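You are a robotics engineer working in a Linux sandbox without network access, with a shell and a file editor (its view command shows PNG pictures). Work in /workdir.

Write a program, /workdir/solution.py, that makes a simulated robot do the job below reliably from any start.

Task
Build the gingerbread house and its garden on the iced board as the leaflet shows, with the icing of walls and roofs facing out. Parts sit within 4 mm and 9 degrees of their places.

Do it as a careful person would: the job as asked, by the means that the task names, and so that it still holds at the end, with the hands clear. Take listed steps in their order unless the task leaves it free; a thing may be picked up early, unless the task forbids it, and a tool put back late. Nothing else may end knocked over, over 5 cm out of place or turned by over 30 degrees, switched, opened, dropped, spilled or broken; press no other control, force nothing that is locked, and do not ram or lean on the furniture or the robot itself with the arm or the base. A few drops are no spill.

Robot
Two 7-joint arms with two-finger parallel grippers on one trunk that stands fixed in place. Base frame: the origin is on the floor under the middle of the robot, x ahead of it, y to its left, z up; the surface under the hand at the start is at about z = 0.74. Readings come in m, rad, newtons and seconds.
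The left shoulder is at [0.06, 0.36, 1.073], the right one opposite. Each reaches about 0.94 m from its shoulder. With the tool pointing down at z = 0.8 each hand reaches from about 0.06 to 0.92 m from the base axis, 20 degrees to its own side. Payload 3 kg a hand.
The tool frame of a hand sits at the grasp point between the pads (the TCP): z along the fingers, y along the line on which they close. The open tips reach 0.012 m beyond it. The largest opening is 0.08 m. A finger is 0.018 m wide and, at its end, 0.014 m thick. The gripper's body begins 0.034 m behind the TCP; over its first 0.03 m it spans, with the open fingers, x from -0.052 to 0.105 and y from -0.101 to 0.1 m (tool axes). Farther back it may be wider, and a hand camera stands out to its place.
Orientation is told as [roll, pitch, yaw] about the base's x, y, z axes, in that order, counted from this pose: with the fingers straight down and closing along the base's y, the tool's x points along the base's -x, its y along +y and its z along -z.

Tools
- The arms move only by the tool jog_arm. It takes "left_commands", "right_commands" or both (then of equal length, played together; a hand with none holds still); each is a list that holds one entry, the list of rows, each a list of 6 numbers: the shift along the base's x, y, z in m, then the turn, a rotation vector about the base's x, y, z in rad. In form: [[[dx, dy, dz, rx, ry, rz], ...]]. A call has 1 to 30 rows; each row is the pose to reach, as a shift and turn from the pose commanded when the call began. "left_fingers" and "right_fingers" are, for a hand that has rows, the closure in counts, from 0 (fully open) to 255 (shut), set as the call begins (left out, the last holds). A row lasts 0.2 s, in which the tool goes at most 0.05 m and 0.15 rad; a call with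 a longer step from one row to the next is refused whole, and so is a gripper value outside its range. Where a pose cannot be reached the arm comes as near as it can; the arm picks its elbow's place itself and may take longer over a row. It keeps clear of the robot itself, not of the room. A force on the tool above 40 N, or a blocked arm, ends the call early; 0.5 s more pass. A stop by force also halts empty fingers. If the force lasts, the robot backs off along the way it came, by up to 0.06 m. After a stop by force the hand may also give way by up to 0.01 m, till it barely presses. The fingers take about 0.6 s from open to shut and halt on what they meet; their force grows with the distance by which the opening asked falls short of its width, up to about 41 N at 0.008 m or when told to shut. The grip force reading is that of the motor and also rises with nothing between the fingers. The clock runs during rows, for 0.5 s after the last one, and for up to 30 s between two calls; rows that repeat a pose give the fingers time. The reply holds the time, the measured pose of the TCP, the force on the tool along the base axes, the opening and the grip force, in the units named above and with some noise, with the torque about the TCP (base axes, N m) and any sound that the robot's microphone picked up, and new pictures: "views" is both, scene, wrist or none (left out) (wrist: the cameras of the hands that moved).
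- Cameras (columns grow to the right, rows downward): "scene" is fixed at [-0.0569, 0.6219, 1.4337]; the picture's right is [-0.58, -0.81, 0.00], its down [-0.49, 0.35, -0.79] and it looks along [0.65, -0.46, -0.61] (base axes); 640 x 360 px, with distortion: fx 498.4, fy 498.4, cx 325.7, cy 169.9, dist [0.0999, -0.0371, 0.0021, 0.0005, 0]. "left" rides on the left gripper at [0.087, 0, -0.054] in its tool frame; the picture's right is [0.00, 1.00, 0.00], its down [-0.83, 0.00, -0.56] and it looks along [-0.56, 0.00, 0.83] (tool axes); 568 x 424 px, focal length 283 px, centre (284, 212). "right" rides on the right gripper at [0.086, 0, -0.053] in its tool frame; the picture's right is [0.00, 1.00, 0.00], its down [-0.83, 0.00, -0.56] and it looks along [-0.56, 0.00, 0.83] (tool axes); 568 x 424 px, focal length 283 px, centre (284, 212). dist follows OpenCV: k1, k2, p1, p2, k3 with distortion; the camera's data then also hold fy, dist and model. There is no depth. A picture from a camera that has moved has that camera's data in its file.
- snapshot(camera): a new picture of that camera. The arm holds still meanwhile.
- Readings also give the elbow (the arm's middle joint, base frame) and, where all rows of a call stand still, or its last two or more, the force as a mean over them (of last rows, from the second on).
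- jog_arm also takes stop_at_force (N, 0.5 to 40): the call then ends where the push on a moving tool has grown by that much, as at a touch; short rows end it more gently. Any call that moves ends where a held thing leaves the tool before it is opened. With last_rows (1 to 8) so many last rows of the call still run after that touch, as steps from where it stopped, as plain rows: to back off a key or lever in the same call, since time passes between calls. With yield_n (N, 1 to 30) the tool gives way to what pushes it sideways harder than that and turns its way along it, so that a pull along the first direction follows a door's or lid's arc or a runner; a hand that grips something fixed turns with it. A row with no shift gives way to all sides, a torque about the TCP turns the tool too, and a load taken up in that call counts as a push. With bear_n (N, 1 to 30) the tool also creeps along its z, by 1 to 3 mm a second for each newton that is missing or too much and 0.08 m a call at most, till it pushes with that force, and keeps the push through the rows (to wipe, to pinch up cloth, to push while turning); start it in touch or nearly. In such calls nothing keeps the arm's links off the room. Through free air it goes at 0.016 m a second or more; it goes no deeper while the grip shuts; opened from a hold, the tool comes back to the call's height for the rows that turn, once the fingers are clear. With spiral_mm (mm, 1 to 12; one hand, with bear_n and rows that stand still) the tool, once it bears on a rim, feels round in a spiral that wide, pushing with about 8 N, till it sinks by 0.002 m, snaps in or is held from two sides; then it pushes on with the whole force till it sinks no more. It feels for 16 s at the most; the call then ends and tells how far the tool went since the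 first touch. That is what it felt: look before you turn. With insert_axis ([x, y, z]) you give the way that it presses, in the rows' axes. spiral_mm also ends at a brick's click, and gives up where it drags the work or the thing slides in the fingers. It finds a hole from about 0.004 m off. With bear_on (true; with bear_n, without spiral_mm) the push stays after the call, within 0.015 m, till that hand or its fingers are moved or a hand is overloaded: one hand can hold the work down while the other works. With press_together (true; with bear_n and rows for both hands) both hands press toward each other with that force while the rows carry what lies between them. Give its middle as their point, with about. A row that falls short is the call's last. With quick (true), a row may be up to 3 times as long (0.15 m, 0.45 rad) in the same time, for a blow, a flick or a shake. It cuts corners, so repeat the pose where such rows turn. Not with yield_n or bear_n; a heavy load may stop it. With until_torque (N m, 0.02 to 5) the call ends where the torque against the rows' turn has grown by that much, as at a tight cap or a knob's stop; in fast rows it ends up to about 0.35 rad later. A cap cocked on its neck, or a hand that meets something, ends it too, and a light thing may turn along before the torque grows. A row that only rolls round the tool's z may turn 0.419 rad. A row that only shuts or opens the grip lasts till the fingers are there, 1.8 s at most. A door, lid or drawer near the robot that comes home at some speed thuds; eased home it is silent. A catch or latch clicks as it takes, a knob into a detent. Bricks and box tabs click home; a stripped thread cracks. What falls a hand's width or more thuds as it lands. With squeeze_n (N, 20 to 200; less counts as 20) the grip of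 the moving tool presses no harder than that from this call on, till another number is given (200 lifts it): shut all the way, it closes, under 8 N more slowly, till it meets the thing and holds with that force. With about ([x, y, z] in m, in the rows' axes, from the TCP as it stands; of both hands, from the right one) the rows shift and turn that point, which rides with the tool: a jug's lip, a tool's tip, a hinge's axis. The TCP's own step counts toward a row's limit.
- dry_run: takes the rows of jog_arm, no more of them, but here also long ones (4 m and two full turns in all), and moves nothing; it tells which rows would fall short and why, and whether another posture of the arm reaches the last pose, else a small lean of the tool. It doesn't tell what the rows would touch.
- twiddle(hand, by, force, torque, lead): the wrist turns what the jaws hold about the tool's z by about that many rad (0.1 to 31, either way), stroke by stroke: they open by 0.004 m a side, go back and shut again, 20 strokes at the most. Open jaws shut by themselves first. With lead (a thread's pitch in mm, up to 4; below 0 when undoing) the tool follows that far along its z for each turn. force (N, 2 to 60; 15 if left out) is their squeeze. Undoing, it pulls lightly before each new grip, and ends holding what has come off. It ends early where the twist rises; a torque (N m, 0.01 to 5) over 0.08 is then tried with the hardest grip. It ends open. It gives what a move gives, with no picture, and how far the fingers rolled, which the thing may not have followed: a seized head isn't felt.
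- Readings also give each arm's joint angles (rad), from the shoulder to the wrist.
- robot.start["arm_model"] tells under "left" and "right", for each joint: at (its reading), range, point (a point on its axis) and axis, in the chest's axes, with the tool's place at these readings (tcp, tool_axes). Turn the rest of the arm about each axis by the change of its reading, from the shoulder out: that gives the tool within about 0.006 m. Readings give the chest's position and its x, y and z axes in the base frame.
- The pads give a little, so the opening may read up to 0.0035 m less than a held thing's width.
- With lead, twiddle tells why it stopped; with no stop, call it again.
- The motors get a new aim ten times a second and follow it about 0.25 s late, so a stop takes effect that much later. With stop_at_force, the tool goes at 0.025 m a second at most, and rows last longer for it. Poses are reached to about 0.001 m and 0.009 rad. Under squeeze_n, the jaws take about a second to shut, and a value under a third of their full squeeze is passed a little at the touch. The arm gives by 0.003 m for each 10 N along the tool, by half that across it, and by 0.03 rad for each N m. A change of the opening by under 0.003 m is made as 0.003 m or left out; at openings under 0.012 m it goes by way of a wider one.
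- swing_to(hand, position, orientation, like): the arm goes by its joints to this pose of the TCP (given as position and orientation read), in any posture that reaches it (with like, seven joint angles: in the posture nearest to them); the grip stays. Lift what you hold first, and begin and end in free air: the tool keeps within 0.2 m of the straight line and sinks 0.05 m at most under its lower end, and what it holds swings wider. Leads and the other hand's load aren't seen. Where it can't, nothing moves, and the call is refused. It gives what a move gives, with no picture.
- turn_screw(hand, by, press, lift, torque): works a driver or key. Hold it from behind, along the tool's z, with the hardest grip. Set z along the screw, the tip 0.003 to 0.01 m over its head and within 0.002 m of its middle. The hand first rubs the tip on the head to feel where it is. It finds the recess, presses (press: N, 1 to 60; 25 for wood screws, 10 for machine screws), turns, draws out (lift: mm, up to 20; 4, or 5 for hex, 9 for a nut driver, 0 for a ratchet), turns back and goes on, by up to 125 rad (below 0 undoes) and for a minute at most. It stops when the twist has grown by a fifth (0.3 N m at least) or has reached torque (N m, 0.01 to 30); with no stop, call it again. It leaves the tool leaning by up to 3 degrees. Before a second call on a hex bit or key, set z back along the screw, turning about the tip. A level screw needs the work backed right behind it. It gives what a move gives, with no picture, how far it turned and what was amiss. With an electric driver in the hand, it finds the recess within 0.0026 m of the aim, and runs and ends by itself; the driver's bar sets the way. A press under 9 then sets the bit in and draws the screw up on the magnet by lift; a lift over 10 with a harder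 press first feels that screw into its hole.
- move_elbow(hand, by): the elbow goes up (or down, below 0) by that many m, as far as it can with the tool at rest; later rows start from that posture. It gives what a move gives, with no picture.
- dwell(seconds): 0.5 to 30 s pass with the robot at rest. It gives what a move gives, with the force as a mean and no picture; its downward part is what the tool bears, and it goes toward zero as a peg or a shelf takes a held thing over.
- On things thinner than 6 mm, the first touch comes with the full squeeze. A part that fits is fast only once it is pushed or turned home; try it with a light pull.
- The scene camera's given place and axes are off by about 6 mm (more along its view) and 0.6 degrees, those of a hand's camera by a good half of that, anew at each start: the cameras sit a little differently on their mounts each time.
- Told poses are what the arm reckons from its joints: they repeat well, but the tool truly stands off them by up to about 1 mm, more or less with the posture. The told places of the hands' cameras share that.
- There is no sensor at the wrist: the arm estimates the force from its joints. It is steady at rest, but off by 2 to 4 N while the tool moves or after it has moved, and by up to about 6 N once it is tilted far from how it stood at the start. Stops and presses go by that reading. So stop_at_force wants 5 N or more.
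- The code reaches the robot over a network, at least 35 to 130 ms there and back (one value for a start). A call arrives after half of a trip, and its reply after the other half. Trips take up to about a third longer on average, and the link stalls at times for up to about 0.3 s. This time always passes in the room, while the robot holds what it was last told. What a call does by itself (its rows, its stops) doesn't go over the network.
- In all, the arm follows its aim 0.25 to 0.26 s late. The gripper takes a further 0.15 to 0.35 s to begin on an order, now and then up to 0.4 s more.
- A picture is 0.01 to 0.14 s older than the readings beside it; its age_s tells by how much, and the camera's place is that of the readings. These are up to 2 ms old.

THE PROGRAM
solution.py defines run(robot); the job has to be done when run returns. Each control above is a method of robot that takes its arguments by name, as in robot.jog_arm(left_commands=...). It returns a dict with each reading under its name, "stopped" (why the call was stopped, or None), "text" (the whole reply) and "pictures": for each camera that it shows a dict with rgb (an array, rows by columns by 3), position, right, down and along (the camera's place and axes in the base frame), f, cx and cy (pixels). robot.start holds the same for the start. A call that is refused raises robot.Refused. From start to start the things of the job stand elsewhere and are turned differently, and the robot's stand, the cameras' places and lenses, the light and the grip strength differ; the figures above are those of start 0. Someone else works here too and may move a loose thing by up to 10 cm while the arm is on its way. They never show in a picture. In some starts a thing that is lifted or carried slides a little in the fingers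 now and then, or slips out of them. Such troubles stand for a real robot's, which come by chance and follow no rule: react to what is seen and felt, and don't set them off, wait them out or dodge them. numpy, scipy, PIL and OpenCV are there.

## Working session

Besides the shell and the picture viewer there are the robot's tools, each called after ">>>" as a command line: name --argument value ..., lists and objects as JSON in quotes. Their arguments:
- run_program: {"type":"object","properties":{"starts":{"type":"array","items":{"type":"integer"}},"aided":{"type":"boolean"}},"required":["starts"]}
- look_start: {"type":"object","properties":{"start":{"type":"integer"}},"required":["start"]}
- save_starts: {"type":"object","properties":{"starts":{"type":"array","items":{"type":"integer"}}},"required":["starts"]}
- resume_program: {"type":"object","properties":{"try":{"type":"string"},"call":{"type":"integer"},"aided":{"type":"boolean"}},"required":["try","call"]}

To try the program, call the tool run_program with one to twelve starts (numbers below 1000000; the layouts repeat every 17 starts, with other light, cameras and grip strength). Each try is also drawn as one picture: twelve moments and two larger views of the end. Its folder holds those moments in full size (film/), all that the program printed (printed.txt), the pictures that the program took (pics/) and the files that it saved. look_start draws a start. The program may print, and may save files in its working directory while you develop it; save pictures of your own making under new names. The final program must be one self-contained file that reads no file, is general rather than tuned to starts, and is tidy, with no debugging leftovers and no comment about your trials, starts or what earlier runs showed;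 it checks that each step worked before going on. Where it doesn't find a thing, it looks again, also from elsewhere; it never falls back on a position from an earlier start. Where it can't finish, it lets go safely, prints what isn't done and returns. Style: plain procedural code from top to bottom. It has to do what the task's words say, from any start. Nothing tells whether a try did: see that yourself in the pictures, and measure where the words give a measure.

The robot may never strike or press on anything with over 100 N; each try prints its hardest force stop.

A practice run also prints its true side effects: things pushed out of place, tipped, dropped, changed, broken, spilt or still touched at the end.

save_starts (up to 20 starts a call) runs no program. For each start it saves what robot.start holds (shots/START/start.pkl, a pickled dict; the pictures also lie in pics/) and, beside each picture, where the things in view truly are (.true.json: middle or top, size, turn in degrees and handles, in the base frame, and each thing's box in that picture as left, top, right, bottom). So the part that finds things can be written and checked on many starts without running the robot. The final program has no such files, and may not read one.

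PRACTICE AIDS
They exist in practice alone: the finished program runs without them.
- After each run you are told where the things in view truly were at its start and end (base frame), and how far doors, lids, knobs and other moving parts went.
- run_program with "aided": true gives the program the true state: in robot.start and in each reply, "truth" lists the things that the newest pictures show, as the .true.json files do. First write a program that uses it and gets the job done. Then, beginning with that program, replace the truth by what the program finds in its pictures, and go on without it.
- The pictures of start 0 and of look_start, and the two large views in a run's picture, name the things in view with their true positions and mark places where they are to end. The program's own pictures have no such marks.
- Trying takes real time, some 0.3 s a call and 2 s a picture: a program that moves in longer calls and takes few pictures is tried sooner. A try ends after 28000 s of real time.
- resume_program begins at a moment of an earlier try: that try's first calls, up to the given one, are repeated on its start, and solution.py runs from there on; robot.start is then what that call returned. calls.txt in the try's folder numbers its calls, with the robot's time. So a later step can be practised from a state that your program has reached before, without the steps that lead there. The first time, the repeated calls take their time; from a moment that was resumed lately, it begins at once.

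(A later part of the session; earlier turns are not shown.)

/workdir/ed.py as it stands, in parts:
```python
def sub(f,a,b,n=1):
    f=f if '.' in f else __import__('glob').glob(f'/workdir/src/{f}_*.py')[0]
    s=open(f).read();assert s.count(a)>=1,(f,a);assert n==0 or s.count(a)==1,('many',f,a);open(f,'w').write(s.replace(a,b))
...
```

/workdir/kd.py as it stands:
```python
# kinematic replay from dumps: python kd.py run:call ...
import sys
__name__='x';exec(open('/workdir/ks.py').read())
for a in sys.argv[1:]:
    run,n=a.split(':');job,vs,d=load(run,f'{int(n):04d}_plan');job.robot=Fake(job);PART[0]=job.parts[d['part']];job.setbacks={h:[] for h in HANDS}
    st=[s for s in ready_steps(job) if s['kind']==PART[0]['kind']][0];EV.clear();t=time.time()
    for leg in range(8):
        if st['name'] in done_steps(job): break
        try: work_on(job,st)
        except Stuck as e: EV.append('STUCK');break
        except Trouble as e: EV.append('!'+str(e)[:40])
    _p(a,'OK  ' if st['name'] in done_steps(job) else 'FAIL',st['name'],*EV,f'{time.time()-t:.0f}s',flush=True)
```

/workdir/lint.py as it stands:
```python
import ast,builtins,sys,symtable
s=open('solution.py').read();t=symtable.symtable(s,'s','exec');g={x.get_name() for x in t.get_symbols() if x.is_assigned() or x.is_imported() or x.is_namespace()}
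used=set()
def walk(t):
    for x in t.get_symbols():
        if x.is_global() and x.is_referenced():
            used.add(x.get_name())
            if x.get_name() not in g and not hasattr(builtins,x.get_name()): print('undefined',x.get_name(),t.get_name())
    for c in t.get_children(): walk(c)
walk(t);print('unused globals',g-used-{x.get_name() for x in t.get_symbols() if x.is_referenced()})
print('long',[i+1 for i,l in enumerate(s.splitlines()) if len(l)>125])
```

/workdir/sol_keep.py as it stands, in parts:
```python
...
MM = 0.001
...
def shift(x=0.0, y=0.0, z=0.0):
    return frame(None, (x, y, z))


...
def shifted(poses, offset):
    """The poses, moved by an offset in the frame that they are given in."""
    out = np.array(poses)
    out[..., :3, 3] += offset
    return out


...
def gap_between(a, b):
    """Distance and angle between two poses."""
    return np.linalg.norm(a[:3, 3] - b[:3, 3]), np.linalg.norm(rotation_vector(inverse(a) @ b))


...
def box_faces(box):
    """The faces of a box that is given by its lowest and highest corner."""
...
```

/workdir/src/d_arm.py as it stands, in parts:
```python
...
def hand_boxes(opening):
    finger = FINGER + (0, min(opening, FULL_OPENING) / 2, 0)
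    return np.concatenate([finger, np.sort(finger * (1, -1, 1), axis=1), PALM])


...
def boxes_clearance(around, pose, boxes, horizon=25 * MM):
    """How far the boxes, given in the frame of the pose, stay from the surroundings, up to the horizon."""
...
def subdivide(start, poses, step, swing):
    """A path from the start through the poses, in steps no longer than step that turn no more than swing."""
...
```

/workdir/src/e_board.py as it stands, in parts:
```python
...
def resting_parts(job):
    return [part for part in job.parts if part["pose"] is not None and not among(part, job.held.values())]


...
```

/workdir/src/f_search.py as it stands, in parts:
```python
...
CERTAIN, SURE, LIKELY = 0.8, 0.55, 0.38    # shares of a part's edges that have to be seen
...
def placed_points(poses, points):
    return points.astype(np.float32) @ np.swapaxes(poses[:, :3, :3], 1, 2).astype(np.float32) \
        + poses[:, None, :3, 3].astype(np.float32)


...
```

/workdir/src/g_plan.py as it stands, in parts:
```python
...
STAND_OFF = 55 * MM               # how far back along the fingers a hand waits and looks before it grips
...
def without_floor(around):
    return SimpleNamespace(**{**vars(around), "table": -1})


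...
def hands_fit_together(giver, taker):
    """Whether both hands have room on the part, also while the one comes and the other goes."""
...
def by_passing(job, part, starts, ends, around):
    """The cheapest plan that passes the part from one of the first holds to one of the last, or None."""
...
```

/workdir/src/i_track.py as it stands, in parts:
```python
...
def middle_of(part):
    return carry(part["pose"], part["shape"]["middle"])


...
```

```bash
cd /workdir && cp -r src bak/src9 && python lint.py; awk 'length>125 {print FILENAME": "FNR": "$0}' src/*.py; cat cfg.py; cat tail_log.py
```

```text
unused globals {'run'}
long [916, 984, 1385, 1411, 1434, 1865, 1937, 1985, 2039, 2063, 2110, 2137, 2307]
src/d_arm.py: 250:         if gap_between(job.aim[hand], path[:count][-1])[0] > 4 * MM or gap_between(job.aim[hand], path[:count][-1])[1] > 0.03:
src/d_arm.py: 318:         stretches = [subdivide(start, [backs[0], ends[0]], 15 * MM, 1), across, subdivide(ends[1], [backs[1], goal], 15 * MM, 1)]
src/f_search.py: 104:     poses[:, :3, :3] = (Rotation.from_euler("z", random.uniform(0, 2 * np.pi, (count, 1))) * lean).as_matrix() @ poses[:, :3, :3]
src/f_search.py: 130:     marks = placed_points(poses, np.array([shape["middle"], *[shape["middle"] + axis for axis in np.diag(shape["box"][1] - shape["middle"])]]))
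src/f_search.py: 153:     while len(fits) < tries and max(fit.sureness for fit in fits + [stayed]) < (0.88, 0.75, 0.75, 0.75, SURE)[min(len(fits), 4)]:
src/g_plan.py: 296:     keep = (np.maximum(fingers["left"][:, 2], fingers["right"][:, 2]) < 0.25) & (fingers["left"][:, 1] < fingers["right"][:, 1])
src/g_plan.py: 368:             if any(hands_fit_together(giver, middle) for giver in givers) and by_passing(job, part, [middle], takers, around):
src/g_plan.py: 416:         for other in sorted(others[:count], key=lambda each: boxes_clearance(room, each["pose"], each["shape"]["box"][None])):
src/h_corner.py: 46:         tools[:, :3, 3] = job.random.choice(points, len(tools)) - tools[:, :3, 2] * job.random.uniform(0, 7 * MM, (len(tools), 1))
src/h_corner.py: 70:             and all(boxes_clearance(without_floor(around), tools[k] @ shift(z=-back), boxes) > 8 * MM for back in (0, STAND_OFF))
src/h_corner.py: 117:             tests += [(around, shifted(starts[k], share * stroke) @ last) for share in (0.5, 1) for last in (np.eye(4), back)]
src/i_track.py: 21:     return [part for part in resting_parts(job) if np.linalg.norm(middle_of(part) - point) < radius + part["shape"]["radius"]]
src/j_work.py: 29:     blockers.append(([face for box in hand_boxes(hold.width) for face in box_faces(box)], shifted(tool, stop.up * stop.rise)))
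CAP=4500
import pickle,time,traceback,json
np.set_printoptions(suppress=True,linewidth=200,precision=2)
LOG=open('log.txt','w');CNT=[0];JOB=[None];ONLY=globals().get('ONLY',99);SAVE=globals().get('SAVE',True)
def log(*a):
    j=JOB[0];print(f"[{CNT[0]} {j.reading['t'] if j else 0:.0f}s]",*a,file=LOG,flush=True)
def slim(v): return {k:x for k,x in v.items() if k not in('image','maps','depth','known','gains','edges')}
def state(job):
    return dict(parts=[(p['kind'],p['pose']) for p in job.parts],held={h:[i for i,p in enumerate(job.parts) if p is job.held[h]] for h in HANDS},in_hand=dict(job.in_hand),width=dict(job.width),board=job.board and job.board['pose'],table=job.table,
      leaflet=job.leaflet and job.leaflet['pose'],racks=[(f['pose'],f['shape']['box']) for f in job.fixtures[2:]],mount=job.mount,offset=job.offset,bias=job.bias,sag=dict(job.sag),balance=job.balance,lens=job.lens,arms=job.arms,aim=dict(job.aim),setbacks=job.setbacks,
      reading={k:v for k,v in job.reading.items() if k!='pictures'},calls=CNT[0])
def dump(name,job,views=(),**k):
    if SAVE:
        vs=[]
        for v in views:
            v=slim(v);p=dict(v['picture']);p['rgb']=cv2.imencode('.jpg',p['rgb'][...,::-1],[1,97,cv2.IMWRITE_JPEG_SAMPLING_FACTOR,cv2.IMWRITE_JPEG_SAMPLING_FACTOR_444])[1];v['picture']=p;vs.append(v)
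        pickle.dump(dict(state(job),views=vs,**k),open(f'd{CNT[0]:04d}_{name}.pkl','wb'))
def tw(T): t=to_twist(T);return f"{(t[:3]*1000).round(1)}{np.degrees(t[3:]).round(1)}"
def rel(a,b): return f"{((a[:3,3]-b[:3,3])*1000).round(1)}{np.degrees(rotation_vector(a@inverse(b))).round(1)}"
def tru(job,part,pose):
    T=[t for t in job.reading.get('truth') or [] if part['kind'].split()[-1] in t['name']]
    if not T: return ''
    c=carry(pose,part['shape']['corners']);c=(c.min(0)+c.max(0))/2;t=min(T,key=lambda t:np.linalg.norm(c-t['centre']))
    return f" TRUE{((np.array(t['centre'])-c)*1000).round(1)} yaw{t['yaw']} tilt{t['tilt']}"
def desc(h,base=None):
    T=(h.stop.pose if base is None else base)@h.grip if base is not None or hasattr(h,'stop') else h.grip
    return f"{h.hand[0]} w{h.width*1000:.0f} p{(h.grip[:3,3]*1000).round().astype(int)} z{T[:3,2].round(2)} c{h.cost:.1f}"+(f" g{h.gap*1000:.1f} s{h.stop.cost:.1f}" if hasattr(h,'gap') else '')
def wrap(name,before=None,after=None):
    f=globals()[name]
    def g(*a,**k):
        c=before(*a,**k) if before else None;t0=time.process_time()
        r=f(*a,**k)
        if after: after(r,time.process_time()-t0,*a,**k)
        return r
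    globals()[name]=g
class Spy:
    def __init__(s,r): s.r=r;s.start=r.start;s.Refused=r.Refused
    def __getattr__(s,n):
        def f(**k):
            CNT[0]+=1;r=getattr(s.r,n)(**k)
            if n=='jog_arm' and r['stopped']:
                h='left' if 'left_commands' in k else 'right';log('  STOP',h,r['stopped'][:70],'F',r[h+'_ft_force'],'at',r[h+'_position'])
            return r
        return f
GOAL=[None]
wrap('find_plan',None,lambda P,t,job,part,stops,without=():log("  try without",[p["kind"] for p in without],bool(P)) if without else (dump('plan',job,part=[i for i,p in enumerate(job.parts) if p is part][0],stops=stops),log('PLAN',part['kind'],f'{t:.0f}s',P and (desc(P.first)+' > '+(desc(P.last)+(' GOAL' if any(P.last.stop is s for s in stops) else ' REST') if P.last else 'MEET '+desc(P.taker,P.meeting)+str(P.meeting[:3,3]))))))
wrap('pushing_plan',None,lambda P,t,job,part:log('PUSH',part['kind'],f'{t:.0f}s',P and (P.hand,P.opening,tw(P.start),P.stroke*1000)))
wrap('rough_plan',None,lambda P,t,job,part:log('ROUGH',part['kind'],f'{t:.0f}s',P and desc(P.first)))
wrap('turning_plan',None,lambda P,t,job,part:log('TURN',part['kind'],f'{t:.0f}s',P and desc(P.first)+' > '+desc(P.last)))
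wrap('set_down',lambda job,hand:log('SETDOWN',hand))
wrap('glance_over',None,lambda r,t,job,*a:job.doubts and log('  DOUBTS',job.doubts,f'{t:.0f}s'))
wrap('put',lambda job,part,hold:GOAL.__setitem__(0,hold.stop.pose))
wrap('watch',None,lambda r,t,job,hold,*a:log('  watch',f'{t:.0f}s',job.watching and (tw(job.watching.aim@job.lens[job.watching.hand]),job.watching.shown is not None and round(job.watching.shown[2,3]-job.watching.pose[2,3],2))))
def _hb(job,hand,views,*a): PRE[0]=shifted(tool_pose(job,hand),job.sag[hand])@job.in_hand[hand]
def _held(r,t,job,hand,views,*a):
    p=job.held[hand];fit=TR[0];dump('held',job,views,hand=hand,fit=fit.pose,start=PRE[0])
    g=GOAL[0] if GOAL[0] is not None else fit.pose
    log(f"  held s{fit.sureness:.2f} n{fit.evidence} {TR[1]} ch",rel(fit.pose,PRE[0]),'goal',rel(fit.pose,nearest_twin(p['shape'],fit.pose,g)),tru(job,p,fit.pose))
PRE=[None];TR=[None,None,None];ALL=[]
wrap('fit_held',_hb,_held)
def _tr(r,t,job,shape,pose,*a): TR[:]=r,('stay' if r is ALL[0] else f'MOVED from {ALL[0].sureness:.2f}')+f'/{len(ALL)}',pose;LAST[0]=(r,pose)
wrap('tracked_fit',lambda *a:ALL.clear(),_tr)
LAST=[None]
wrap('judged_fit',None,lambda r,t,shape,pose,*a,**k:(LAST.__setitem__(0,(r,pose)),ALL.append(r) if len(ALL)<30 else 0))
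def _tv(v,t,job,hand): VIEWS.append(v);del VIEWS[:-2]
VIEWS=[];wrap('take_view',None,_tv)
def _co(job,part,hold,tool):
    r,p=LAST[0];dump('grip',job,VIEWS[-1:],fit=r.pose,start=p,kind=part['kind']);log(f"  grip s{r.sureness:.2f} c{r.colour:.1f} n{r.evidence} {TR[1]}",rel(r.pose,p),tru(job,part,r.pose))
wrap('close_on',_co,lambda r,t,job,part,hold,tool:log('  opening',job.reading[hold.hand+'_opening'],f'w{hold.width*1e3:.1f}',grip_force(job,hold.hand),'F',job.reading[hold.hand+'_ft_force']))
def _cp(r,t,job,part,hand):
    dump('placed',job,VIEWS);log('  PLACED',part['kind'],f's{TR[0].sureness:.2f} n{TR[0].evidence} {TR[1]}',part['pose'] is not None and (rel(part['pose'],nearest_twin(part['shape'],part['pose'],GOAL[0]))+tru(job,part,part['pose'])))
wrap('check_placed',None,_cp)
_review=review
def review(job,part,views,doubt):
    old=part['pose'];_review(job,part,views,doubt)
    if part['pose'] is not old: log('  REVIEW',part['kind'],'lost' if part['pose'] is None else rel(part['pose'],old),f"s{LAST[0][0].sureness:.2f}")
wrap('search_near',lambda job,point,views:dump('near',job,views,point=point),lambda r,t,job,point,views:log('  NEAR',point,f'{t:.0f}s missing',[p['kind'] for p in missing_parts(job)],len(r)))
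wrap('search_table',lambda job:dump('table',job,job.overview),lambda r,t,job:log('  TABLE',f'{t:.0f}s missing',[p['kind'] for p in missing_parts(job)],len(r)))
wrap('calibrate',lambda job,views,things,r:len(things)>1 and dump('calib',job,views),lambda r,t,job,views,things,re:log('  CALIB',f'{r:.2f} {t:.0f}s',tw(things[0]['pose']),[(tw(job.mount[h]),(job.offset[h]*1000).round(1),(job.bias[h]*1000).round(1)) for h in HANDS]))
wrap('search',None,lambda r,t,job,shape,*a:log('    search',[k for k in SHAPES if SHAPES[k] is shape][0],r and f"s{r.sureness:.2f} {tw(r.pose)}") if job.fixtures[2:] and not job.overview or r is None or r.sureness<.6 else None)
_init=Trouble.__init__
def _ti(s,*a):
    _init(s,*a);log('TROUBLE',*a,LAST[0] and f"s{LAST[0][0].sureness:.2f} n{LAST[0][0].evidence}")
    if JOB[0].board: dump('trouble',JOB[0],VIEWS,fit=LAST[0] and LAST[0][0].pose)
Trouble.__init__=_ti
wrap('new_job',None,lambda job,t,robot:JOB.__setitem__(0,job))
T0=time.time()
def _wo(job,step):
    if STEPS.index(step)>=ONLY if False else [s['name'] for s in STEPS].index(step['name'])>=ONLY: raise SystemError('only')
    if time.time()-T0>globals().get('CAP',9999): log('CAP');raise SystemError('cap')
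    log('STEP',step['name'])
wrap('work_on',_wo)
_run=run
def run(robot):
    t0=time.time()
    try: _run(Spy(robot))
    except SystemError: pass
    except Exception: log(traceback.format_exc());print(traceback.format_exc()[-600:])
    job=JOB[0];dump('end',job);print(f'{CNT[0]} calls {time.time()-t0:.0f}s real {time.process_time():.0f}s cpu {__import__("resource").getrusage(0).ru_maxrss>>10}MB')
    if job.board:
        for st in STEPS:
            ps=[p for p in job.parts if p['kind']==st['kind'] and p['pose'] is not None];g=job.board['pose']@st['pose']
            if ps: p=min(ps,key=lambda p:misfit(p['shape'],p['pose'],g)[0]);log('END',st['name'],rel(p['pose'],nearest_twin(p['shape'],p['pose'],g)))
```

```bash
cd /workdir && cat > e16.py <<'EOF'
from ed import *
sub('d','''        if gap_between(job.aim[hand], path[:count][-1])[0] > 4 * MM or gap_between(job.aim[hand], path[:count][-1])[1] > 0.03:''',
'''        if (np.array(gap_between(job.aim[hand], path[:count][-1])) > (4 * MM, 0.03)).any():''')
sub('d','''        stretches = [subdivide(start, [backs[0], ends[0]], 15 * MM, 1), across, subdivide(ends[1], [backs[1], goal], 15 * MM, 1)]''',
'''        stretches = [subdivide(start, [backs[0], ends[0]], 15 * MM, 1), across,
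                     subdivide(ends[1], [backs[1], goal], 15 * MM, 1)]''')
sub('f','''    poses[:, :3, :3] = (Rotation.from_euler("z", random.uniform(0, 2 * np.pi, (count, 1))) * lean).as_matrix() @ poses[:, :3, :3]''',
'''    headings = Rotation.from_euler("z", random.uniform(0, 2 * np.pi, (count, 1)))
    poses[:, :3, :3] = (headings * lean).as_matrix() @ poses[:, :3, :3]''')
sub('f','''    marks = placed_points(poses, np.array([shape["middle"], *[shape["middle"] + axis for axis in np.diag(shape["box"][1] - shape["middle"])]]))''',
'''    marks = placed_points(poses, shape["middle"] + np.vstack([np.zeros(3), np.diag(shape["box"][1] - shape["middle"])]))''')
sub('f','''    while len(fits) < tries and max(fit.sureness for fit in fits + [stayed]) < (0.88, 0.75, 0.75, 0.75, SURE)[min(len(fits), 4)]:''',
'''    enough = (0.88, 0.75, 0.75, 0.75, SURE)
    while len(fits) < tries and max(fit.sureness for fit in fits + [stayed]) < enough[min(len(fits), 4)]:''')
sub('g','''    keep = (np.maximum(fingers["left"][:, 2], fingers["right"][:, 2]) < 0.25) & (fingers["left"][:, 1] < fingers["right"][:, 1])''',
'''    left, right = fingers["left"], fingers["right"]
    keep = (np.maximum(left[:, 2], right[:, 2]) < 0.25) & (left[:, 1] < right[:, 1])''')
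sub('g','''            if any(hands_fit_together(giver, middle) for giver in givers) and by_passing(job, part, [middle], takers, around):''',
'''            if (any(hands_fit_together(giver, middle) for giver in givers)
                    and by_passing(job, part, [middle], takers, around)):''')
sub('g','''        for other in sorted(others[:count], key=lambda each: boxes_clearance(room, each["pose"], each["shape"]["box"][None])):
''','''        gaps = [boxes_clearance(room, other["pose"], other["shape"]["box"][None]) for other in others[:count]]
        for other in [others[k] for k in np.argsort(gaps, kind="stable")]:
''')
sub('h','''        tools[:, :3, 3] = job.random.choice(points, len(tools)) - tools[:, :3, 2] * job.random.uniform(0, 7 * MM, (len(tools), 1))''',
'''        tools[:, :3, 3] = job.random.choice(points, len(tools))
        tools[:, :3, 3] -= tools[:, :3, 2] * job.random.uniform(0, 7 * MM, (len(tools), 1))''')
sub('h','''            and all(boxes_clearance(without_floor(around), tools[k] @ shift(z=-back), boxes) > 8 * MM for back in (0, STAND_OFF))''',
'''            and all(boxes_clearance(without_floor(around), tools[k] @ shift(z=-back), boxes) > 8 * MM
                    for back in (0, STAND_OFF))''')
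sub('h','''            tests += [(around, shifted(starts[k], share * stroke) @ last) for share in (0.5, 1) for last in (np.eye(4), back)]''',
'''            tests += [(around, shifted(starts[k], share * stroke) @ last)
                      for share in (0.5, 1) for last in (np.eye(4), back)]''')
sub('i','''    return [part for part in resting_parts(job) if np.linalg.norm(middle_of(part) - point) < radius + part["shape"]["radius"]]''',
'''    return [part for part in resting_parts(job)
            if np.linalg.norm(middle_of(part) - point) < radius + part["shape"]["radius"]]''')
sub('j','''    blockers.append(([face for box in hand_boxes(hold.width) for face in box_faces(box)], shifted(tool, stop.up * stop.rise)))''',
'''    hand_faces = [face for box in hand_boxes(hold.width) for face in box_faces(box)]
    blockers.append((hand_faces, shifted(tool, stop.up * stop.rise)))''')
EOF
python e16.py && python build.py && python lint.py && sed -n 235,262p src/d_arm.py && sed -n 145,162p src/f_search.py && export OMP_NUM_THREADS=1 OPENBLAS_NUM_THREADS=1 && timeout 200 python kd.py 023_start127:291 && python build.py cfg.py tail_log.py
```

```text
2833 lines
unused globals {'run'}
long []
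        if "left the tool" in str(stopped) or job.reading[hand + "_opening"] < 2 * MM or grip_force(job, hand) < 0.7:
            job.held[hand] = None
            raise Dropped(f"the {part['kind']} slipped out of the {hand} hand")
    return stopped


def follow(job, hand, poses, step, **options):
    """Moves the hand through the poses. Gives why it was stopped, if it was."""
    path = subdivide(job.aim[hand], poses, step, 0.11)
    while len(path):
        turned = np.linalg.norm(rows_to(job, hand, path[:30])[:, 3:], axis=1)
        count = np.argmax(turned > 2.2) if turned.max() > 2.2 else 30
        stopped = jog(job, hand, path[:count], **options)
        if stopped:
            return stopped
        if (np.array(gap_between(job.aim[hand], path[:count][-1])) > (4 * MM, 0.03)).any():
            return OUT_OF_REACH
        path = path[count:]
    return None


def set_opening(job, hand, opening):
    """Opens the fingers that far, or shuts them on what lies between them, and waits till they are there."""
    counts = int(round(255 * (1 - np.clip(opening / FULL_OPENING, 0, 1))))
    jog(job, hand, job.aim[hand][None], **{hand + "_fingers": counts})
    for _ in range(4):
        before = job.reading[hand + "_opening"]
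        if opening and abs(before - opening) < 1.5 * MM:
    return SimpleNamespace(pose=pose, sureness=share * colour, colour=colour, views=views, evidence=evidence,
                           merit=share * colour * max(score[0], 0.01) * shape["surface"][:, 6].sum())


def tracked_fit(job, shape, pose, views, spread, about, tries):
    """Fits a part that has most likely stayed at the pose. A fit farther off, by about spread, has to be clearly better."""
    stayed = judged_fit(shape, pose, views, np.minimum(spread, np.repeat([0.25 * MM, 0.003], 3)), (2.5, 2, 2),
                        about=about, creases=True)
    fits = []
    enough = (0.88, 0.75, 0.75, 0.75, SURE)
    while len(fits) < tries and max(fit.sureness for fit in fits + [stayed]) < enough[min(len(fits), 4)]:
        start = about @ from_twist(job.random.normal(size=6) * spread * min(len(fits) / 6, 1.5)) @ inverse(about) @ pose
        fits.append(judged_fit(shape, start, views, spread, (9, 7, 5, 4, 3, 2, 2, 2), about=about, creases=True))
    moved = max(fits, key=lambda fit: fit.sureness * fit.merit, default=stayed)
    more = moved.merit > stayed.merit and moved.sureness * moved.evidence > stayed.sureness * stayed.evidence
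    return moved if more and moved.sureness > stayed.sureness + 0.08 else stayed


023_start127:291 OK   door l25>put(g1) l6>put(g5) !the left hand falls short on its way l6>put(g5) 16s
2940 lines
```

>>> run_program --starts '[131,132,133,135,127,136]' --aided true

```text
start 131: the program ran to its end; ended at 1865 s after 992 calls; force stops 1, the hardest at 40 N; side effects: none; picture: runs/025_start131/film.png
truly, at the start (base frame, m): gingerbread side wall middle [0.73, 0.345, 0.781], turned -90.0 degrees; gingerbread side wall middle [0.73, -0.145, 0.781], turned -90.0 degrees; gingerbread door gable middle [0.805, 0.345, 0.796], turned -90.0 degrees; gingerbread window gable middle [0.805, -0.145, 0.796], turned -90.0 degrees; gingerbread roof middle [0.587, 0.6, 0.75], turned -69.0 degrees; gingerbread roof middle [0.553, -0.175, 0.75], turned -105.0 degrees; gingerbread ridge middle [0.66, 0.345, 0.763], turned -90.0 degrees; gingerbread chimney middle [0.524, 0.172, 0.76], turned 89.0 degrees; gingerbread door middle [0.59, -0.31, 0.769], turned -90.0 degrees; tall fir foot middle [0.73, 0.485, 0.788], turned -90.0 degrees; tall fir tip middle [0.805, 0.485, 0.79], turned -90.0 degrees; short fir foot middle [0.73, -0.285, 0.776], turned -90.0 degrees; short fir tip middle [0.805, -0.285, 0.777], turned -90.0 degrees; gingerbread fence middle [0.66, -0.12, 0.764], turned -90.0 degrees; gingerbread fence middle [0.66, -0.23, 0.764], turned -90.0 degrees; gumdrop middle [0.47, 0.162, 0.752], turned 97.0 degrees
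truly, at the end (base frame, m): gingerbread side wall middle [0.71, 0.133, 0.791], turned 180.0 degrees; gingerbread side wall middle [0.71, 0.067, 0.791], turned 0.0 degrees; gingerbread door gable middle [0.667, 0.101, 0.814], turned -90.0 degrees; gingerbread window gable middle [0.753, 0.101, 0.814], turned 90.0 degrees; gingerbread roof middle [0.708, 0.065, 0.848], turned -90.0 degrees; gingerbread roof middle [0.71, 0.137, 0.848], turned 90.0 degrees; gingerbread ridge middle [0.71, 0.101, 0.865], turned 0.0 degrees; gingerbread chimney middle [0.71, 0.1, 0.89], turned 90.0 degrees; gingerbread door middle [0.643, 0.105, 0.779], turned 35.0 degrees; tall fir foot middle [0.71, 0.209, 0.798], turned -91.0 degrees; tall fir tip middle [0.71, 0.209, 0.808], turned -1.0 degrees; short fir foot middle [0.71, -0.007, 0.786], turned -90.0 degrees; short fir tip middle [0.711, -0.007, 0.795], turned 0.0 degrees; gingerbread fence middle [0.58, 0.193, 0.774], turned -90.0 degrees; gingerbread fence middle [0.58, 0.007, 0.774], turned -90.0 degrees; gumdrop middle [0.612, 0.13, 0.766], turned -168.0 degrees
the tall fir tip slipped out of the left hand
the left hand did not get hold of the tall fir tip: the fingers shut to 28 mm
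The house and its garden are built.
992 calls 2301s real 524s cpu 1053MB

start 132: the program ran to its end; ended at 1336 s after 732 calls; force stops 0; side effects: none; picture: runs/025_start132/film.png
truly, at the start (base frame, m): gingerbread side wall middle [0.73, 0.345, 0.781], turned -90.0 degrees; gingerbread side wall middle [0.73, -0.145, 0.781], turned -90.0 degrees; gingerbread door gable middle [0.805, 0.345, 0.796], turned -90.0 degrees; gingerbread window gable middle [0.805, -0.145, 0.796], turned -90.0 degrees; gingerbread roof middle [0.523, 0.354, 0.75], turned 118.0 degrees; gingerbread roof middle [0.538, -0.205, 0.75], turned -17.0 degrees; gingerbread ridge middle [0.66, 0.345, 0.763], turned -90.0 degrees; gingerbread chimney middle [0.762, 0.554, 0.76], turned -25.0 degrees; gingerbread door middle [0.59, -0.31, 0.769], turned -90.0 degrees; tall fir foot middle [0.73, 0.485, 0.788], turned -90.0 degrees; tall fir tip middle [0.805, 0.485, 0.79], turned -90.0 degrees; short fir foot middle [0.73, -0.285, 0.776], turned -90.0 degrees; short fir tip middle [0.805, -0.285, 0.777], turned -90.0 degrees; gingerbread fence middle [0.66, -0.12, 0.764], turned -90.0 degrees; gingerbread fence middle [0.66, -0.23, 0.764], turned -90.0 degrees; gumdrop middle [0.59, 0.586, 0.752], turned -98.0 degrees
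truly, at the end (base frame, m): gingerbread side wall middle [0.71, 0.133, 0.791], turned -180.0 degrees; gingerbread side wall middle [0.71, 0.067, 0.791], turned 0.0 degrees; gingerbread door gable middle [0.667, 0.101, 0.814], turned -90.0 degrees; gingerbread window gable middle [0.752, 0.1, 0.814], turned 90.0 degrees; gingerbread roof middle [0.71, 0.137, 0.848], turned 90.0 degrees; gingerbread roof middle [0.709, 0.064, 0.848], turned -90.0 degrees; gingerbread ridge middle [0.71, 0.1, 0.865], turned 0.0 degrees; gingerbread chimney middle [0.71, 0.1, 0.89], turned -90.0 degrees; gingerbread door middle [0.642, 0.105, 0.779], turned 35.0 degrees; tall fir foot middle [0.711, 0.208, 0.798], turned -90.0 degrees; tall fir tip middle [0.71, 0.207, 0.808], turned 0.0 degrees; short fir foot middle [0.71, -0.008, 0.786], turned -90.0 degrees; short fir tip middle [0.711, -0.008, 0.795], turned 0.0 degrees; gingerbread fence middle [0.58, 0.193, 0.774], turned -90.0 degrees; gingerbread fence middle [0.58, 0.007, 0.774], turned -90.0 degrees; gumdrop middle [0.612, 0.07, 0.766], turned 73.0 degrees
the roof is not seen where it was
The house and its garden are built.
732 calls 1532s real 225s cpu 410MB

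start 133: the program ran to its end; ended at 1665 s after 1029 calls; force stops 1, the hardest at 40 N; side effects: none; picture: runs/025_start133/film.png
truly, at the start (base frame, m): gingerbread side wall middle [0.63, 0.395, 0.781], turned -90.0 degrees; gingerbread side wall middle [0.63, -0.095, 0.781], turned -90.0 degrees; gingerbread door gable middle [0.705, 0.395, 0.796], turned -90.0 degrees; gingerbread window gable middle [0.705, -0.095, 0.796], turned -90.0 degrees; gingerbread roof middle [0.507, 0.59, 0.75], turned -40.0 degrees; gingerbread roof middle [0.484, -0.091, 0.75], turned 14.0 degrees; gingerbread ridge middle [0.56, 0.395, 0.763], turned -90.0 degrees; gingerbread chimney middle [0.781, 0.375, 0.76], turned -131.0 degrees; gingerbread door middle [0.49, -0.26, 0.769], turned -90.0 degrees; tall fir foot middle [0.63, 0.535, 0.788], turned -90.0 degrees; tall fir tip middle [0.705, 0.535, 0.79], turned -90.0 degrees; short fir foot middle [0.63, -0.235, 0.776], turned -90.0 degrees; short fir tip middle [0.705, -0.235, 0.777], turned -90.0 degrees; gingerbread fence middle [0.56, -0.07, 0.764], turned -90.0 degrees; gingerbread fence middle [0.56, -0.18, 0.764], turned -90.0 degrees; gumdrop middle [0.459, 0.478, 0.752], turned 9.0 degrees
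truly, at the end (base frame, m): gingerbread side wall middle [0.61, 0.183, 0.791], turned 180.0 degrees; gingerbread side wall middle [0.61, 0.117, 0.791], turned 0.0 degrees; gingerbread door gable middle [0.567, 0.151, 0.814], turned -90.0 degrees; gingerbread window gable middle [0.653, 0.151, 0.814], turned 90.0 degrees; gingerbread roof middle [0.61, 0.115, 0.848], turned 90.0 degrees; gingerbread roof middle [0.612, 0.187, 0.848], turned 90.0 degrees; gingerbread ridge middle [0.61, 0.151, 0.865], turned 0.0 degrees; gingerbread chimney middle [0.611, 0.151, 0.89], turned 90.0 degrees; gingerbread door middle [0.543, 0.154, 0.779], turned 35.0 degrees; tall fir foot middle [0.61, 0.258, 0.798], turned -89.0 degrees; tall fir tip middle [0.61, 0.258, 0.808], turned 0.0 degrees; short fir foot middle [0.61, 0.042, 0.786], turned -90.0 degrees; short fir tip middle [0.61, 0.041, 0.795], turned 0.0 degrees; gingerbread fence middle [0.48, 0.243, 0.774], turned -90.0 degrees; gingerbread fence middle [0.48, 0.057, 0.774], turned -90.0 degrees; gumdrop middle [0.513, 0.18, 0.766], turned -173.0 degrees
the door does not go in
the left hand did not get hold of the roof: the fingers shut to 11 mm
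The house and its garden are built.
1029 calls 1973s real 276s cpu 408MB

start 135: the program ran to its end; ended at 1455 s after 791 calls; force stops 1, the hardest at 40 N; side effects: none; picture: runs/025_start135/film.png
truly, at the start (base frame, m): gingerbread side wall middle [0.68, 0.345, 0.781], turned -90.0 degrees; gingerbread side wall middle [0.68, -0.145, 0.781], turned -90.0 degrees; gingerbread door gable middle [0.755, 0.345, 0.796], turned -90.0 degrees; gingerbread window gable middle [0.755, -0.145, 0.796], turned -90.0 degrees; gingerbread roof middle [0.507, 0.464, 0.75], turned 158.0 degrees; gingerbread roof middle [0.488, -0.137, 0.75], turned 101.0 degrees; gingerbread ridge middle [0.61, 0.345, 0.763], turned -90.0 degrees; gingerbread chimney middle [0.83, 0.33, 0.76], turned -74.0 degrees; gingerbread door middle [0.54, -0.31, 0.769], turned -90.0 degrees; tall fir foot middle [0.68, 0.485, 0.788], turned -90.0 degrees; tall fir tip middle [0.755, 0.485, 0.79], turned -90.0 degrees; short fir foot middle [0.68, -0.285, 0.776], turned -90.0 degrees; short fir tip middle [0.755, -0.285, 0.777], turned -90.0 degrees; gingerbread fence middle [0.61, -0.12, 0.764], turned -90.0 degrees; gingerbread fence middle [0.61, -0.23, 0.764], turned -90.0 degrees; gumdrop middle [0.434, 0.256, 0.752], turned 23.0 degrees
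truly, at the end (base frame, m): gingerbread side wall middle [0.661, 0.133, 0.791], turned 180.0 degrees; gingerbread side wall middle [0.661, 0.067, 0.791], turned 0.0 degrees; gingerbread door gable middle [0.618, 0.101, 0.814], turned -90.0 degrees; gingerbread window gable middle [0.704, 0.101, 0.814], turned 90.0 degrees; gingerbread roof middle [0.662, 0.137, 0.848], turned 90.0 degrees; gingerbread roof middle [0.66, 0.065, 0.848], turned -90.0 degrees; gingerbread ridge middle [0.661, 0.1, 0.865], turned 0.0 degrees; gingerbread chimney middle [0.66, 0.1, 0.89], turned -89.0 degrees; gingerbread door middle [0.592, 0.105, 0.779], turned 35.0 degrees; tall fir foot middle [0.66, 0.207, 0.798], turned -90.0 degrees; tall fir tip middle [0.66, 0.207, 0.808], turned 0.0 degrees; short fir foot middle [0.66, -0.008, 0.786], turned -90.0 degrees; short fir tip middle [0.66, -0.008, 0.795], turned 0.0 degrees; gingerbread fence middle [0.53, 0.194, 0.774], turned -90.0 degrees; gingerbread fence middle [0.53, 0.007, 0.774], turned -90.0 degrees; gumdrop middle [0.563, 0.13, 0.766], turned -79.0 degrees
the left hand did not get hold of the roof: the fingers shut to 10 mm
The house and its garden are built.
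791 calls 1589s real 242s cpu 428MB

start 127: the program ran to its end; ended at 1395 s after 741 calls; force stops 0; side effects: none; picture: runs/025_start127/film.png
truly, at the start (base frame, m): gingerbread side wall middle [0.68, 0.295, 0.781], turned -90.0 degrees; gingerbread side wall middle [0.68, -0.195, 0.781], turned -90.0 degrees; gingerbread door gable middle [0.755, 0.295, 0.796], turned -90.0 degrees; gingerbread window gable middle [0.755, -0.195, 0.796], turned -90.0 degrees; gingerbread roof middle [0.506, 0.313, 0.75], turned 98.0 degrees; gingerbread roof middle [0.517, -0.238, 0.75], turned 16.0 degrees; gingerbread ridge middle [0.61, 0.295, 0.763], turned -90.0 degrees; gingerbread chimney middle [0.578, 0.496, 0.76], turned 37.0 degrees; gingerbread door middle [0.54, -0.36, 0.769], turned -90.0 degrees; tall fir foot middle [0.68, 0.435, 0.788], turned -90.0 degrees; tall fir tip middle [0.755, 0.435, 0.79], turned -90.0 degrees; short fir foot middle [0.68, -0.335, 0.776], turned -90.0 degrees; short fir tip middle [0.755, -0.335, 0.777], turned -90.0 degrees; gingerbread fence middle [0.61, -0.17, 0.764], turned -90.0 degrees; gingerbread fence middle [0.61, -0.28, 0.764], turned -90.0 degrees; gumdrop middle [0.62, 0.439, 0.752], turned 90.0 degrees
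truly, at the end (base frame, m): gingerbread side wall middle [0.66, 0.083, 0.791], turned -180.0 degrees; gingerbread side wall middle [0.66, 0.017, 0.791], turned 0.0 degrees; gingerbread door gable middle [0.617, 0.051, 0.814], turned -90.0 degrees; gingerbread window gable middle [0.703, 0.051, 0.814], turned 90.0 degrees; gingerbread roof middle [0.66, 0.087, 0.848], turned 90.0 degrees; gingerbread roof middle [0.659, 0.015, 0.848], turned -90.0 degrees; gingerbread ridge middle [0.66, 0.05, 0.865], turned 0.0 degrees; gingerbread chimney middle [0.661, 0.05, 0.89], turned 90.0 degrees; gingerbread door middle [0.593, 0.055, 0.779], turned 35.0 degrees; tall fir foot middle [0.66, 0.158, 0.798], turned -90.0 degrees; tall fir tip middle [0.66, 0.159, 0.808], turned 0.0 degrees; short fir foot middle [0.66, -0.059, 0.786], turned -91.0 degrees; short fir tip middle [0.66, -0.059, 0.795], turned 179.0 degrees; gingerbread fence middle [0.53, 0.143, 0.774], turned -90.0 degrees; gingerbread fence middle [0.53, -0.043, 0.774], turned -90.0 degrees; gumdrop middle [0.563, 0.079, 0.766], turned -120.0 degrees
the red gumdrop has slid too far in the right hand
The house and its garden are built.
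741 calls 1624s real 254s cpu 603MB

start 136: the program ran to its end; ended at 1370 s after 727 calls; force stops 0; side effects: none; picture: runs/025_start136/film.png
truly, at the start (base frame, m): gingerbread side wall middle [0.68, 0.295, 0.781], turned -90.0 degrees; gingerbread side wall middle [0.68, -0.195, 0.781], turned -90.0 degrees; gingerbread door gable middle [0.755, 0.295, 0.796], turned -90.0 degrees; gingerbread window gable middle [0.755, -0.195, 0.796], turned -90.0 degrees; gingerbread roof middle [0.545, 0.358, 0.75], turned -3.0 degrees; gingerbread roof middle [0.493, -0.23, 0.75], turned -70.0 degrees; gingerbread ridge middle [0.61, 0.295, 0.763], turned -90.0 degrees; gingerbread chimney middle [0.848, 0.258, 0.76], turned -26.0 degrees; gingerbread door middle [0.54, -0.36, 0.769], turned -90.0 degrees; tall fir foot middle [0.68, 0.435, 0.788], turned -90.0 degrees; tall fir tip middle [0.755, 0.435, 0.79], turned -90.0 degrees; short fir foot middle [0.68, -0.335, 0.776], turned -90.0 degrees; short fir tip middle [0.755, -0.335, 0.777], turned -90.0 degrees; gingerbread fence middle [0.61, -0.17, 0.764], turned -90.0 degrees; gingerbread fence middle [0.61, -0.28, 0.764], turned -90.0 degrees; gumdrop middle [0.731, 0.493, 0.752], turned 5.0 degrees
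truly, at the end (base frame, m): gingerbread side wall middle [0.66, 0.082, 0.791], turned -180.0 degrees; gingerbread side wall middle [0.66, 0.016, 0.791], turned 0.0 degrees; gingerbread door gable middle [0.616, 0.05, 0.814], turned -90.0 degrees; gingerbread window gable middle [0.703, 0.05, 0.814], turned 90.0 degrees; gingerbread roof middle [0.662, 0.086, 0.848], turned -90.0 degrees; gingerbread roof middle [0.66, 0.013, 0.848], turned 90.0 degrees; gingerbread ridge middle [0.66, 0.049, 0.865], turned 0.0 degrees; gingerbread chimney middle [0.659, 0.049, 0.89], turned -90.0 degrees; gingerbread door middle [0.593, 0.055, 0.779], turned 35.0 degrees; tall fir foot middle [0.66, 0.159, 0.798], turned -90.0 degrees; tall fir tip middle [0.66, 0.159, 0.808], turned 0.0 degrees; short fir foot middle [0.66, -0.058, 0.786], turned -90.0 degrees; short fir tip middle [0.661, -0.058, 0.795], turned 0.0 degrees; gingerbread fence middle [0.53, 0.142, 0.774], turned -90.0 degrees; gingerbread fence middle [0.53, -0.043, 0.774], turned -90.0 degrees; gumdrop middle [0.563, 0.08, 0.766], turned 124.0 degrees
The house and its garden are built.
727 calls 1580s real 226s cpu 426MB
```

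View /workdir/runs/025_start133/film.png

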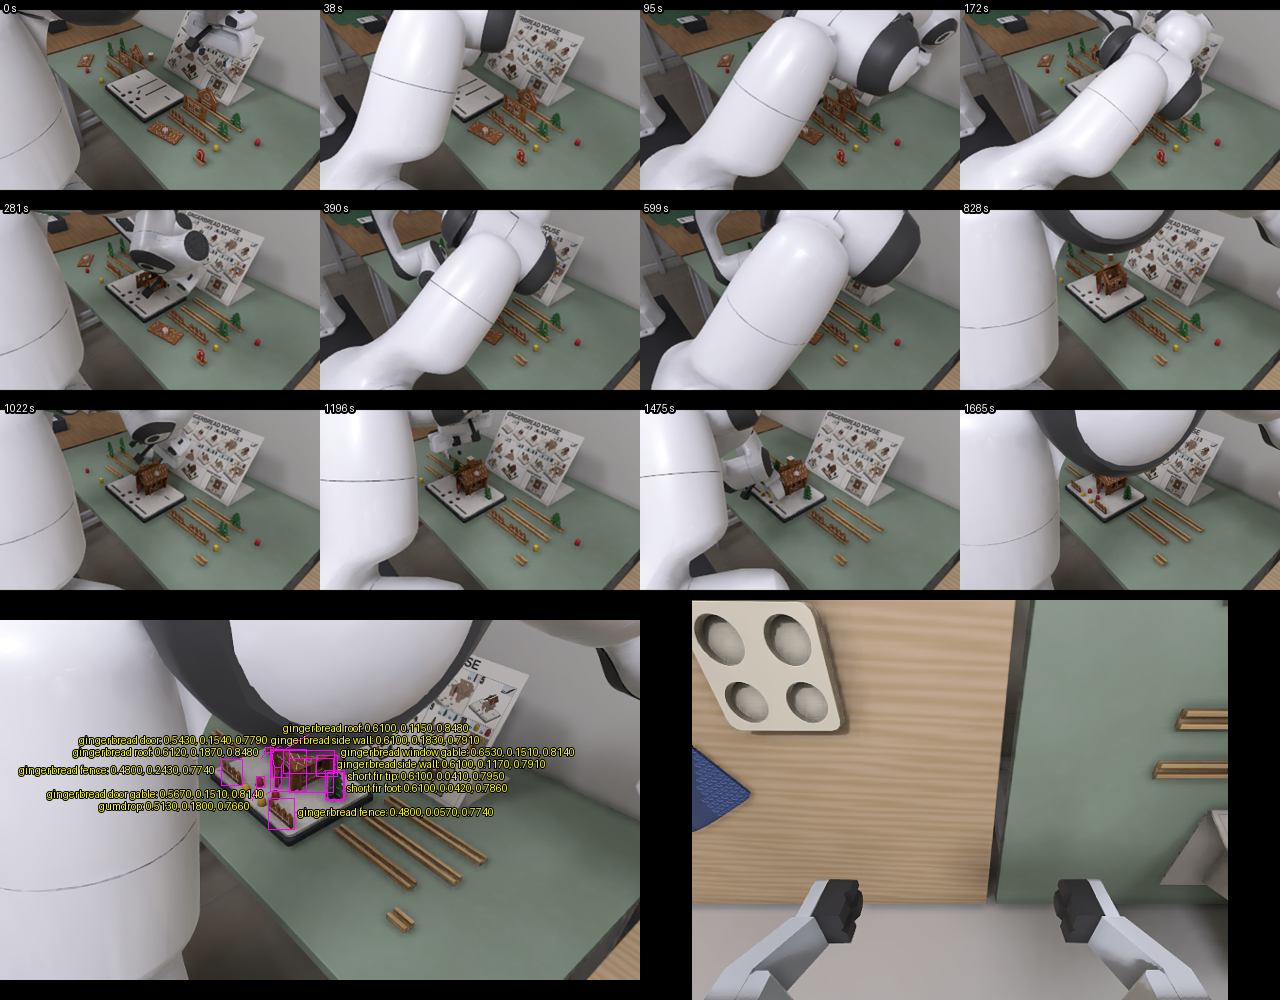

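```bash
cd /workdir && for r in 133 135; do echo == $r; grep -n -B7 -A7 "did not get hold" runs/025_start$r/log.txt | cut -c1-220; done; echo; grep -n -B6 -A3 "40 N\|above" runs/025_start131/log.txt | cut -c1-200 | head -30
```

```text
== 133
156-[554 789s]   held s0.89 n430 stay/1 ch [ 0.1  0.4 -0. ][0.  0.  0.1] goal [ 0.1  0.6 10.8][-0.   0.2  0.1]  TRUE[-1.4  5.6  5.6] yaw90.0 tilt45
157-[557 793s]   held s0.78 n388 stay/2 ch [0.  0.2 0.1][-0.1 -0.1 -0.1] goal [0.6 0.5 1. ][-0.2  0.   0. ]  TRUE[-0.9  4.7  5.4] yaw89.0 tilt45
158-[561 798s]   PLACED roof s0.89 n391 MOVED from 0.73/2 [ 2.5 -0.   0.5][ 0.4 -0.   0.1] TRUE[0.2 5.  5.7] yaw90.0 tilt45
159-[561 798s] STEP right roof
160-[561 798s] PLAN roof 1s l w21 p[ -3 -17  29] z[-0.05 -0.25 -0.97] c0.9 g7.7 s0.0 > l w21 p[ -3 -17  29] z[-0.22  0.59 -0.77] c1.0 g8.0 s0.0 GOAL
161-[565 810s]   watch 2s ('[397.  174.  931.3][ 14.7 108.9 -10.4]', False)
162-[566 812s]   grip s0.98 c1.0 n298 stay/1 [-0.  -0.6  0.7][ 0.  -0.   0.1]  TRUE[0.5 1.3 0.9] yaw-40.0 tilt0
163:[573 822s] TROUBLE the left hand did not get hold of the roof: the fingers shut to 11 mm s0.98 n298
164-[602 869s]   REVIEW tall fir foot [-0.5  0.3  0. ][-0.  -0.   0.4] s0.90
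165-[602 869s]   REVIEW roof lost s0.00
166-[602 869s]     search roof s0.91 [412.9 609.3 743.2][-45.1  98.1 -97.2]
167-[602 869s]   REVIEW tall fir foot [-0.  0. -0.][ 0.  -0.   0.1] s0.90
168-[602 869s]   NEAR [0.51 0.59 0.76] 4s missing [] 0
169-[602 869s] STEP right roof
170-[602 869s] PLAN roof 0s l w21 p[  3 -17  29] z[-0.24 -0.09 -0.97] c0.9 g7.7 s0.0 > l w21 p[  3 -17  29] z[ 0.23  0.59 -0.77] c1.1 g8.0 s0.0 GOAL
== 135
51-[249 466s]   held s0.63 n74 stay/1 ch [ 0.  -0.2 -0. ][-0. -0. -0.] goal [ 0.7 -0.3 10.8][-0.1  0.1 -0.1]  TRUE[-1.1  1.  -2.3] yaw35.0 tilt1
52-[252 469s]   held s0.66 n57 stay/1 ch [-0.   0.1 -0. ][-0. -0. -0.] goal [0.7 0.3 2.7][ 0.1 -0.1  0. ]  TRUE[-1.   0.6 -2.3] yaw35.0 tilt1
53-[275 508s]   PLACED door s0.86 n346 MOVED from 0.59/2 [-0.4 -0.3  0. ][ 0.1 -0.  -0.1] TRUE[-1.   1.2  0.5] yaw35.0 tilt0
54-[275 508s] STEP left roof
55-[275 508s] PLAN roof 1s l w21 p[  0 -16  31] z[-0. -0. -1.] c0.5 g8.0 s0.0 > l w21 p[  0 -16  31] z[-0.   -0.71 -0.71] c0.9 g8.0 s0.0 GOAL
56-[284 529s]   watch 1s ('[662.4 -71.7 972. ][ -48.2 -132.5  -76.5]', False)
57-[285 530s]   grip s0.98 c1.0 n279 stay/1 [-0.2  0.1 -0.1][ 0. -0.  0.]  TRUE[-0.5  0.6  0.5] yaw101.0 tilt0
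58:[292 540s] TROUBLE the left hand did not get hold of the roof: the fingers shut to 10 mm s0.98 n279
59-[322 587s]   REVIEW roof lost s0.00
60-[322 587s]     search roof s0.92 [ 463.9 -186.5  743.4][ -12.6  120.7 -121.8]
61-[322 587s]   NEAR [ 0.49 -0.14  0.76] 5s missing [] 0
62-[322 587s] STEP left roof
63-[322 587s] PLAN roof 0s l w21 p[  0 -18  33] z[-0.46  0.19 -0.87] c0.9 g7.2 s0.0 > l w21 p[  0 -18  33] z[-0.   -0.26 -0.97] c1.0 g8.0 s0.0 GOAL
64-[327 601s]   watch 1s ('[ 573.5  -20.4 1011. ][-126.6  -73.2  -56.3]', False)
65-[328 602s]   grip s0.98 c1.0 n250 stay/1 [-0.9 -0.2  0.1][-0.1  0.  -0.1]  TRUE[-1.   0.3  0.3] yaw158.0 tilt0
```

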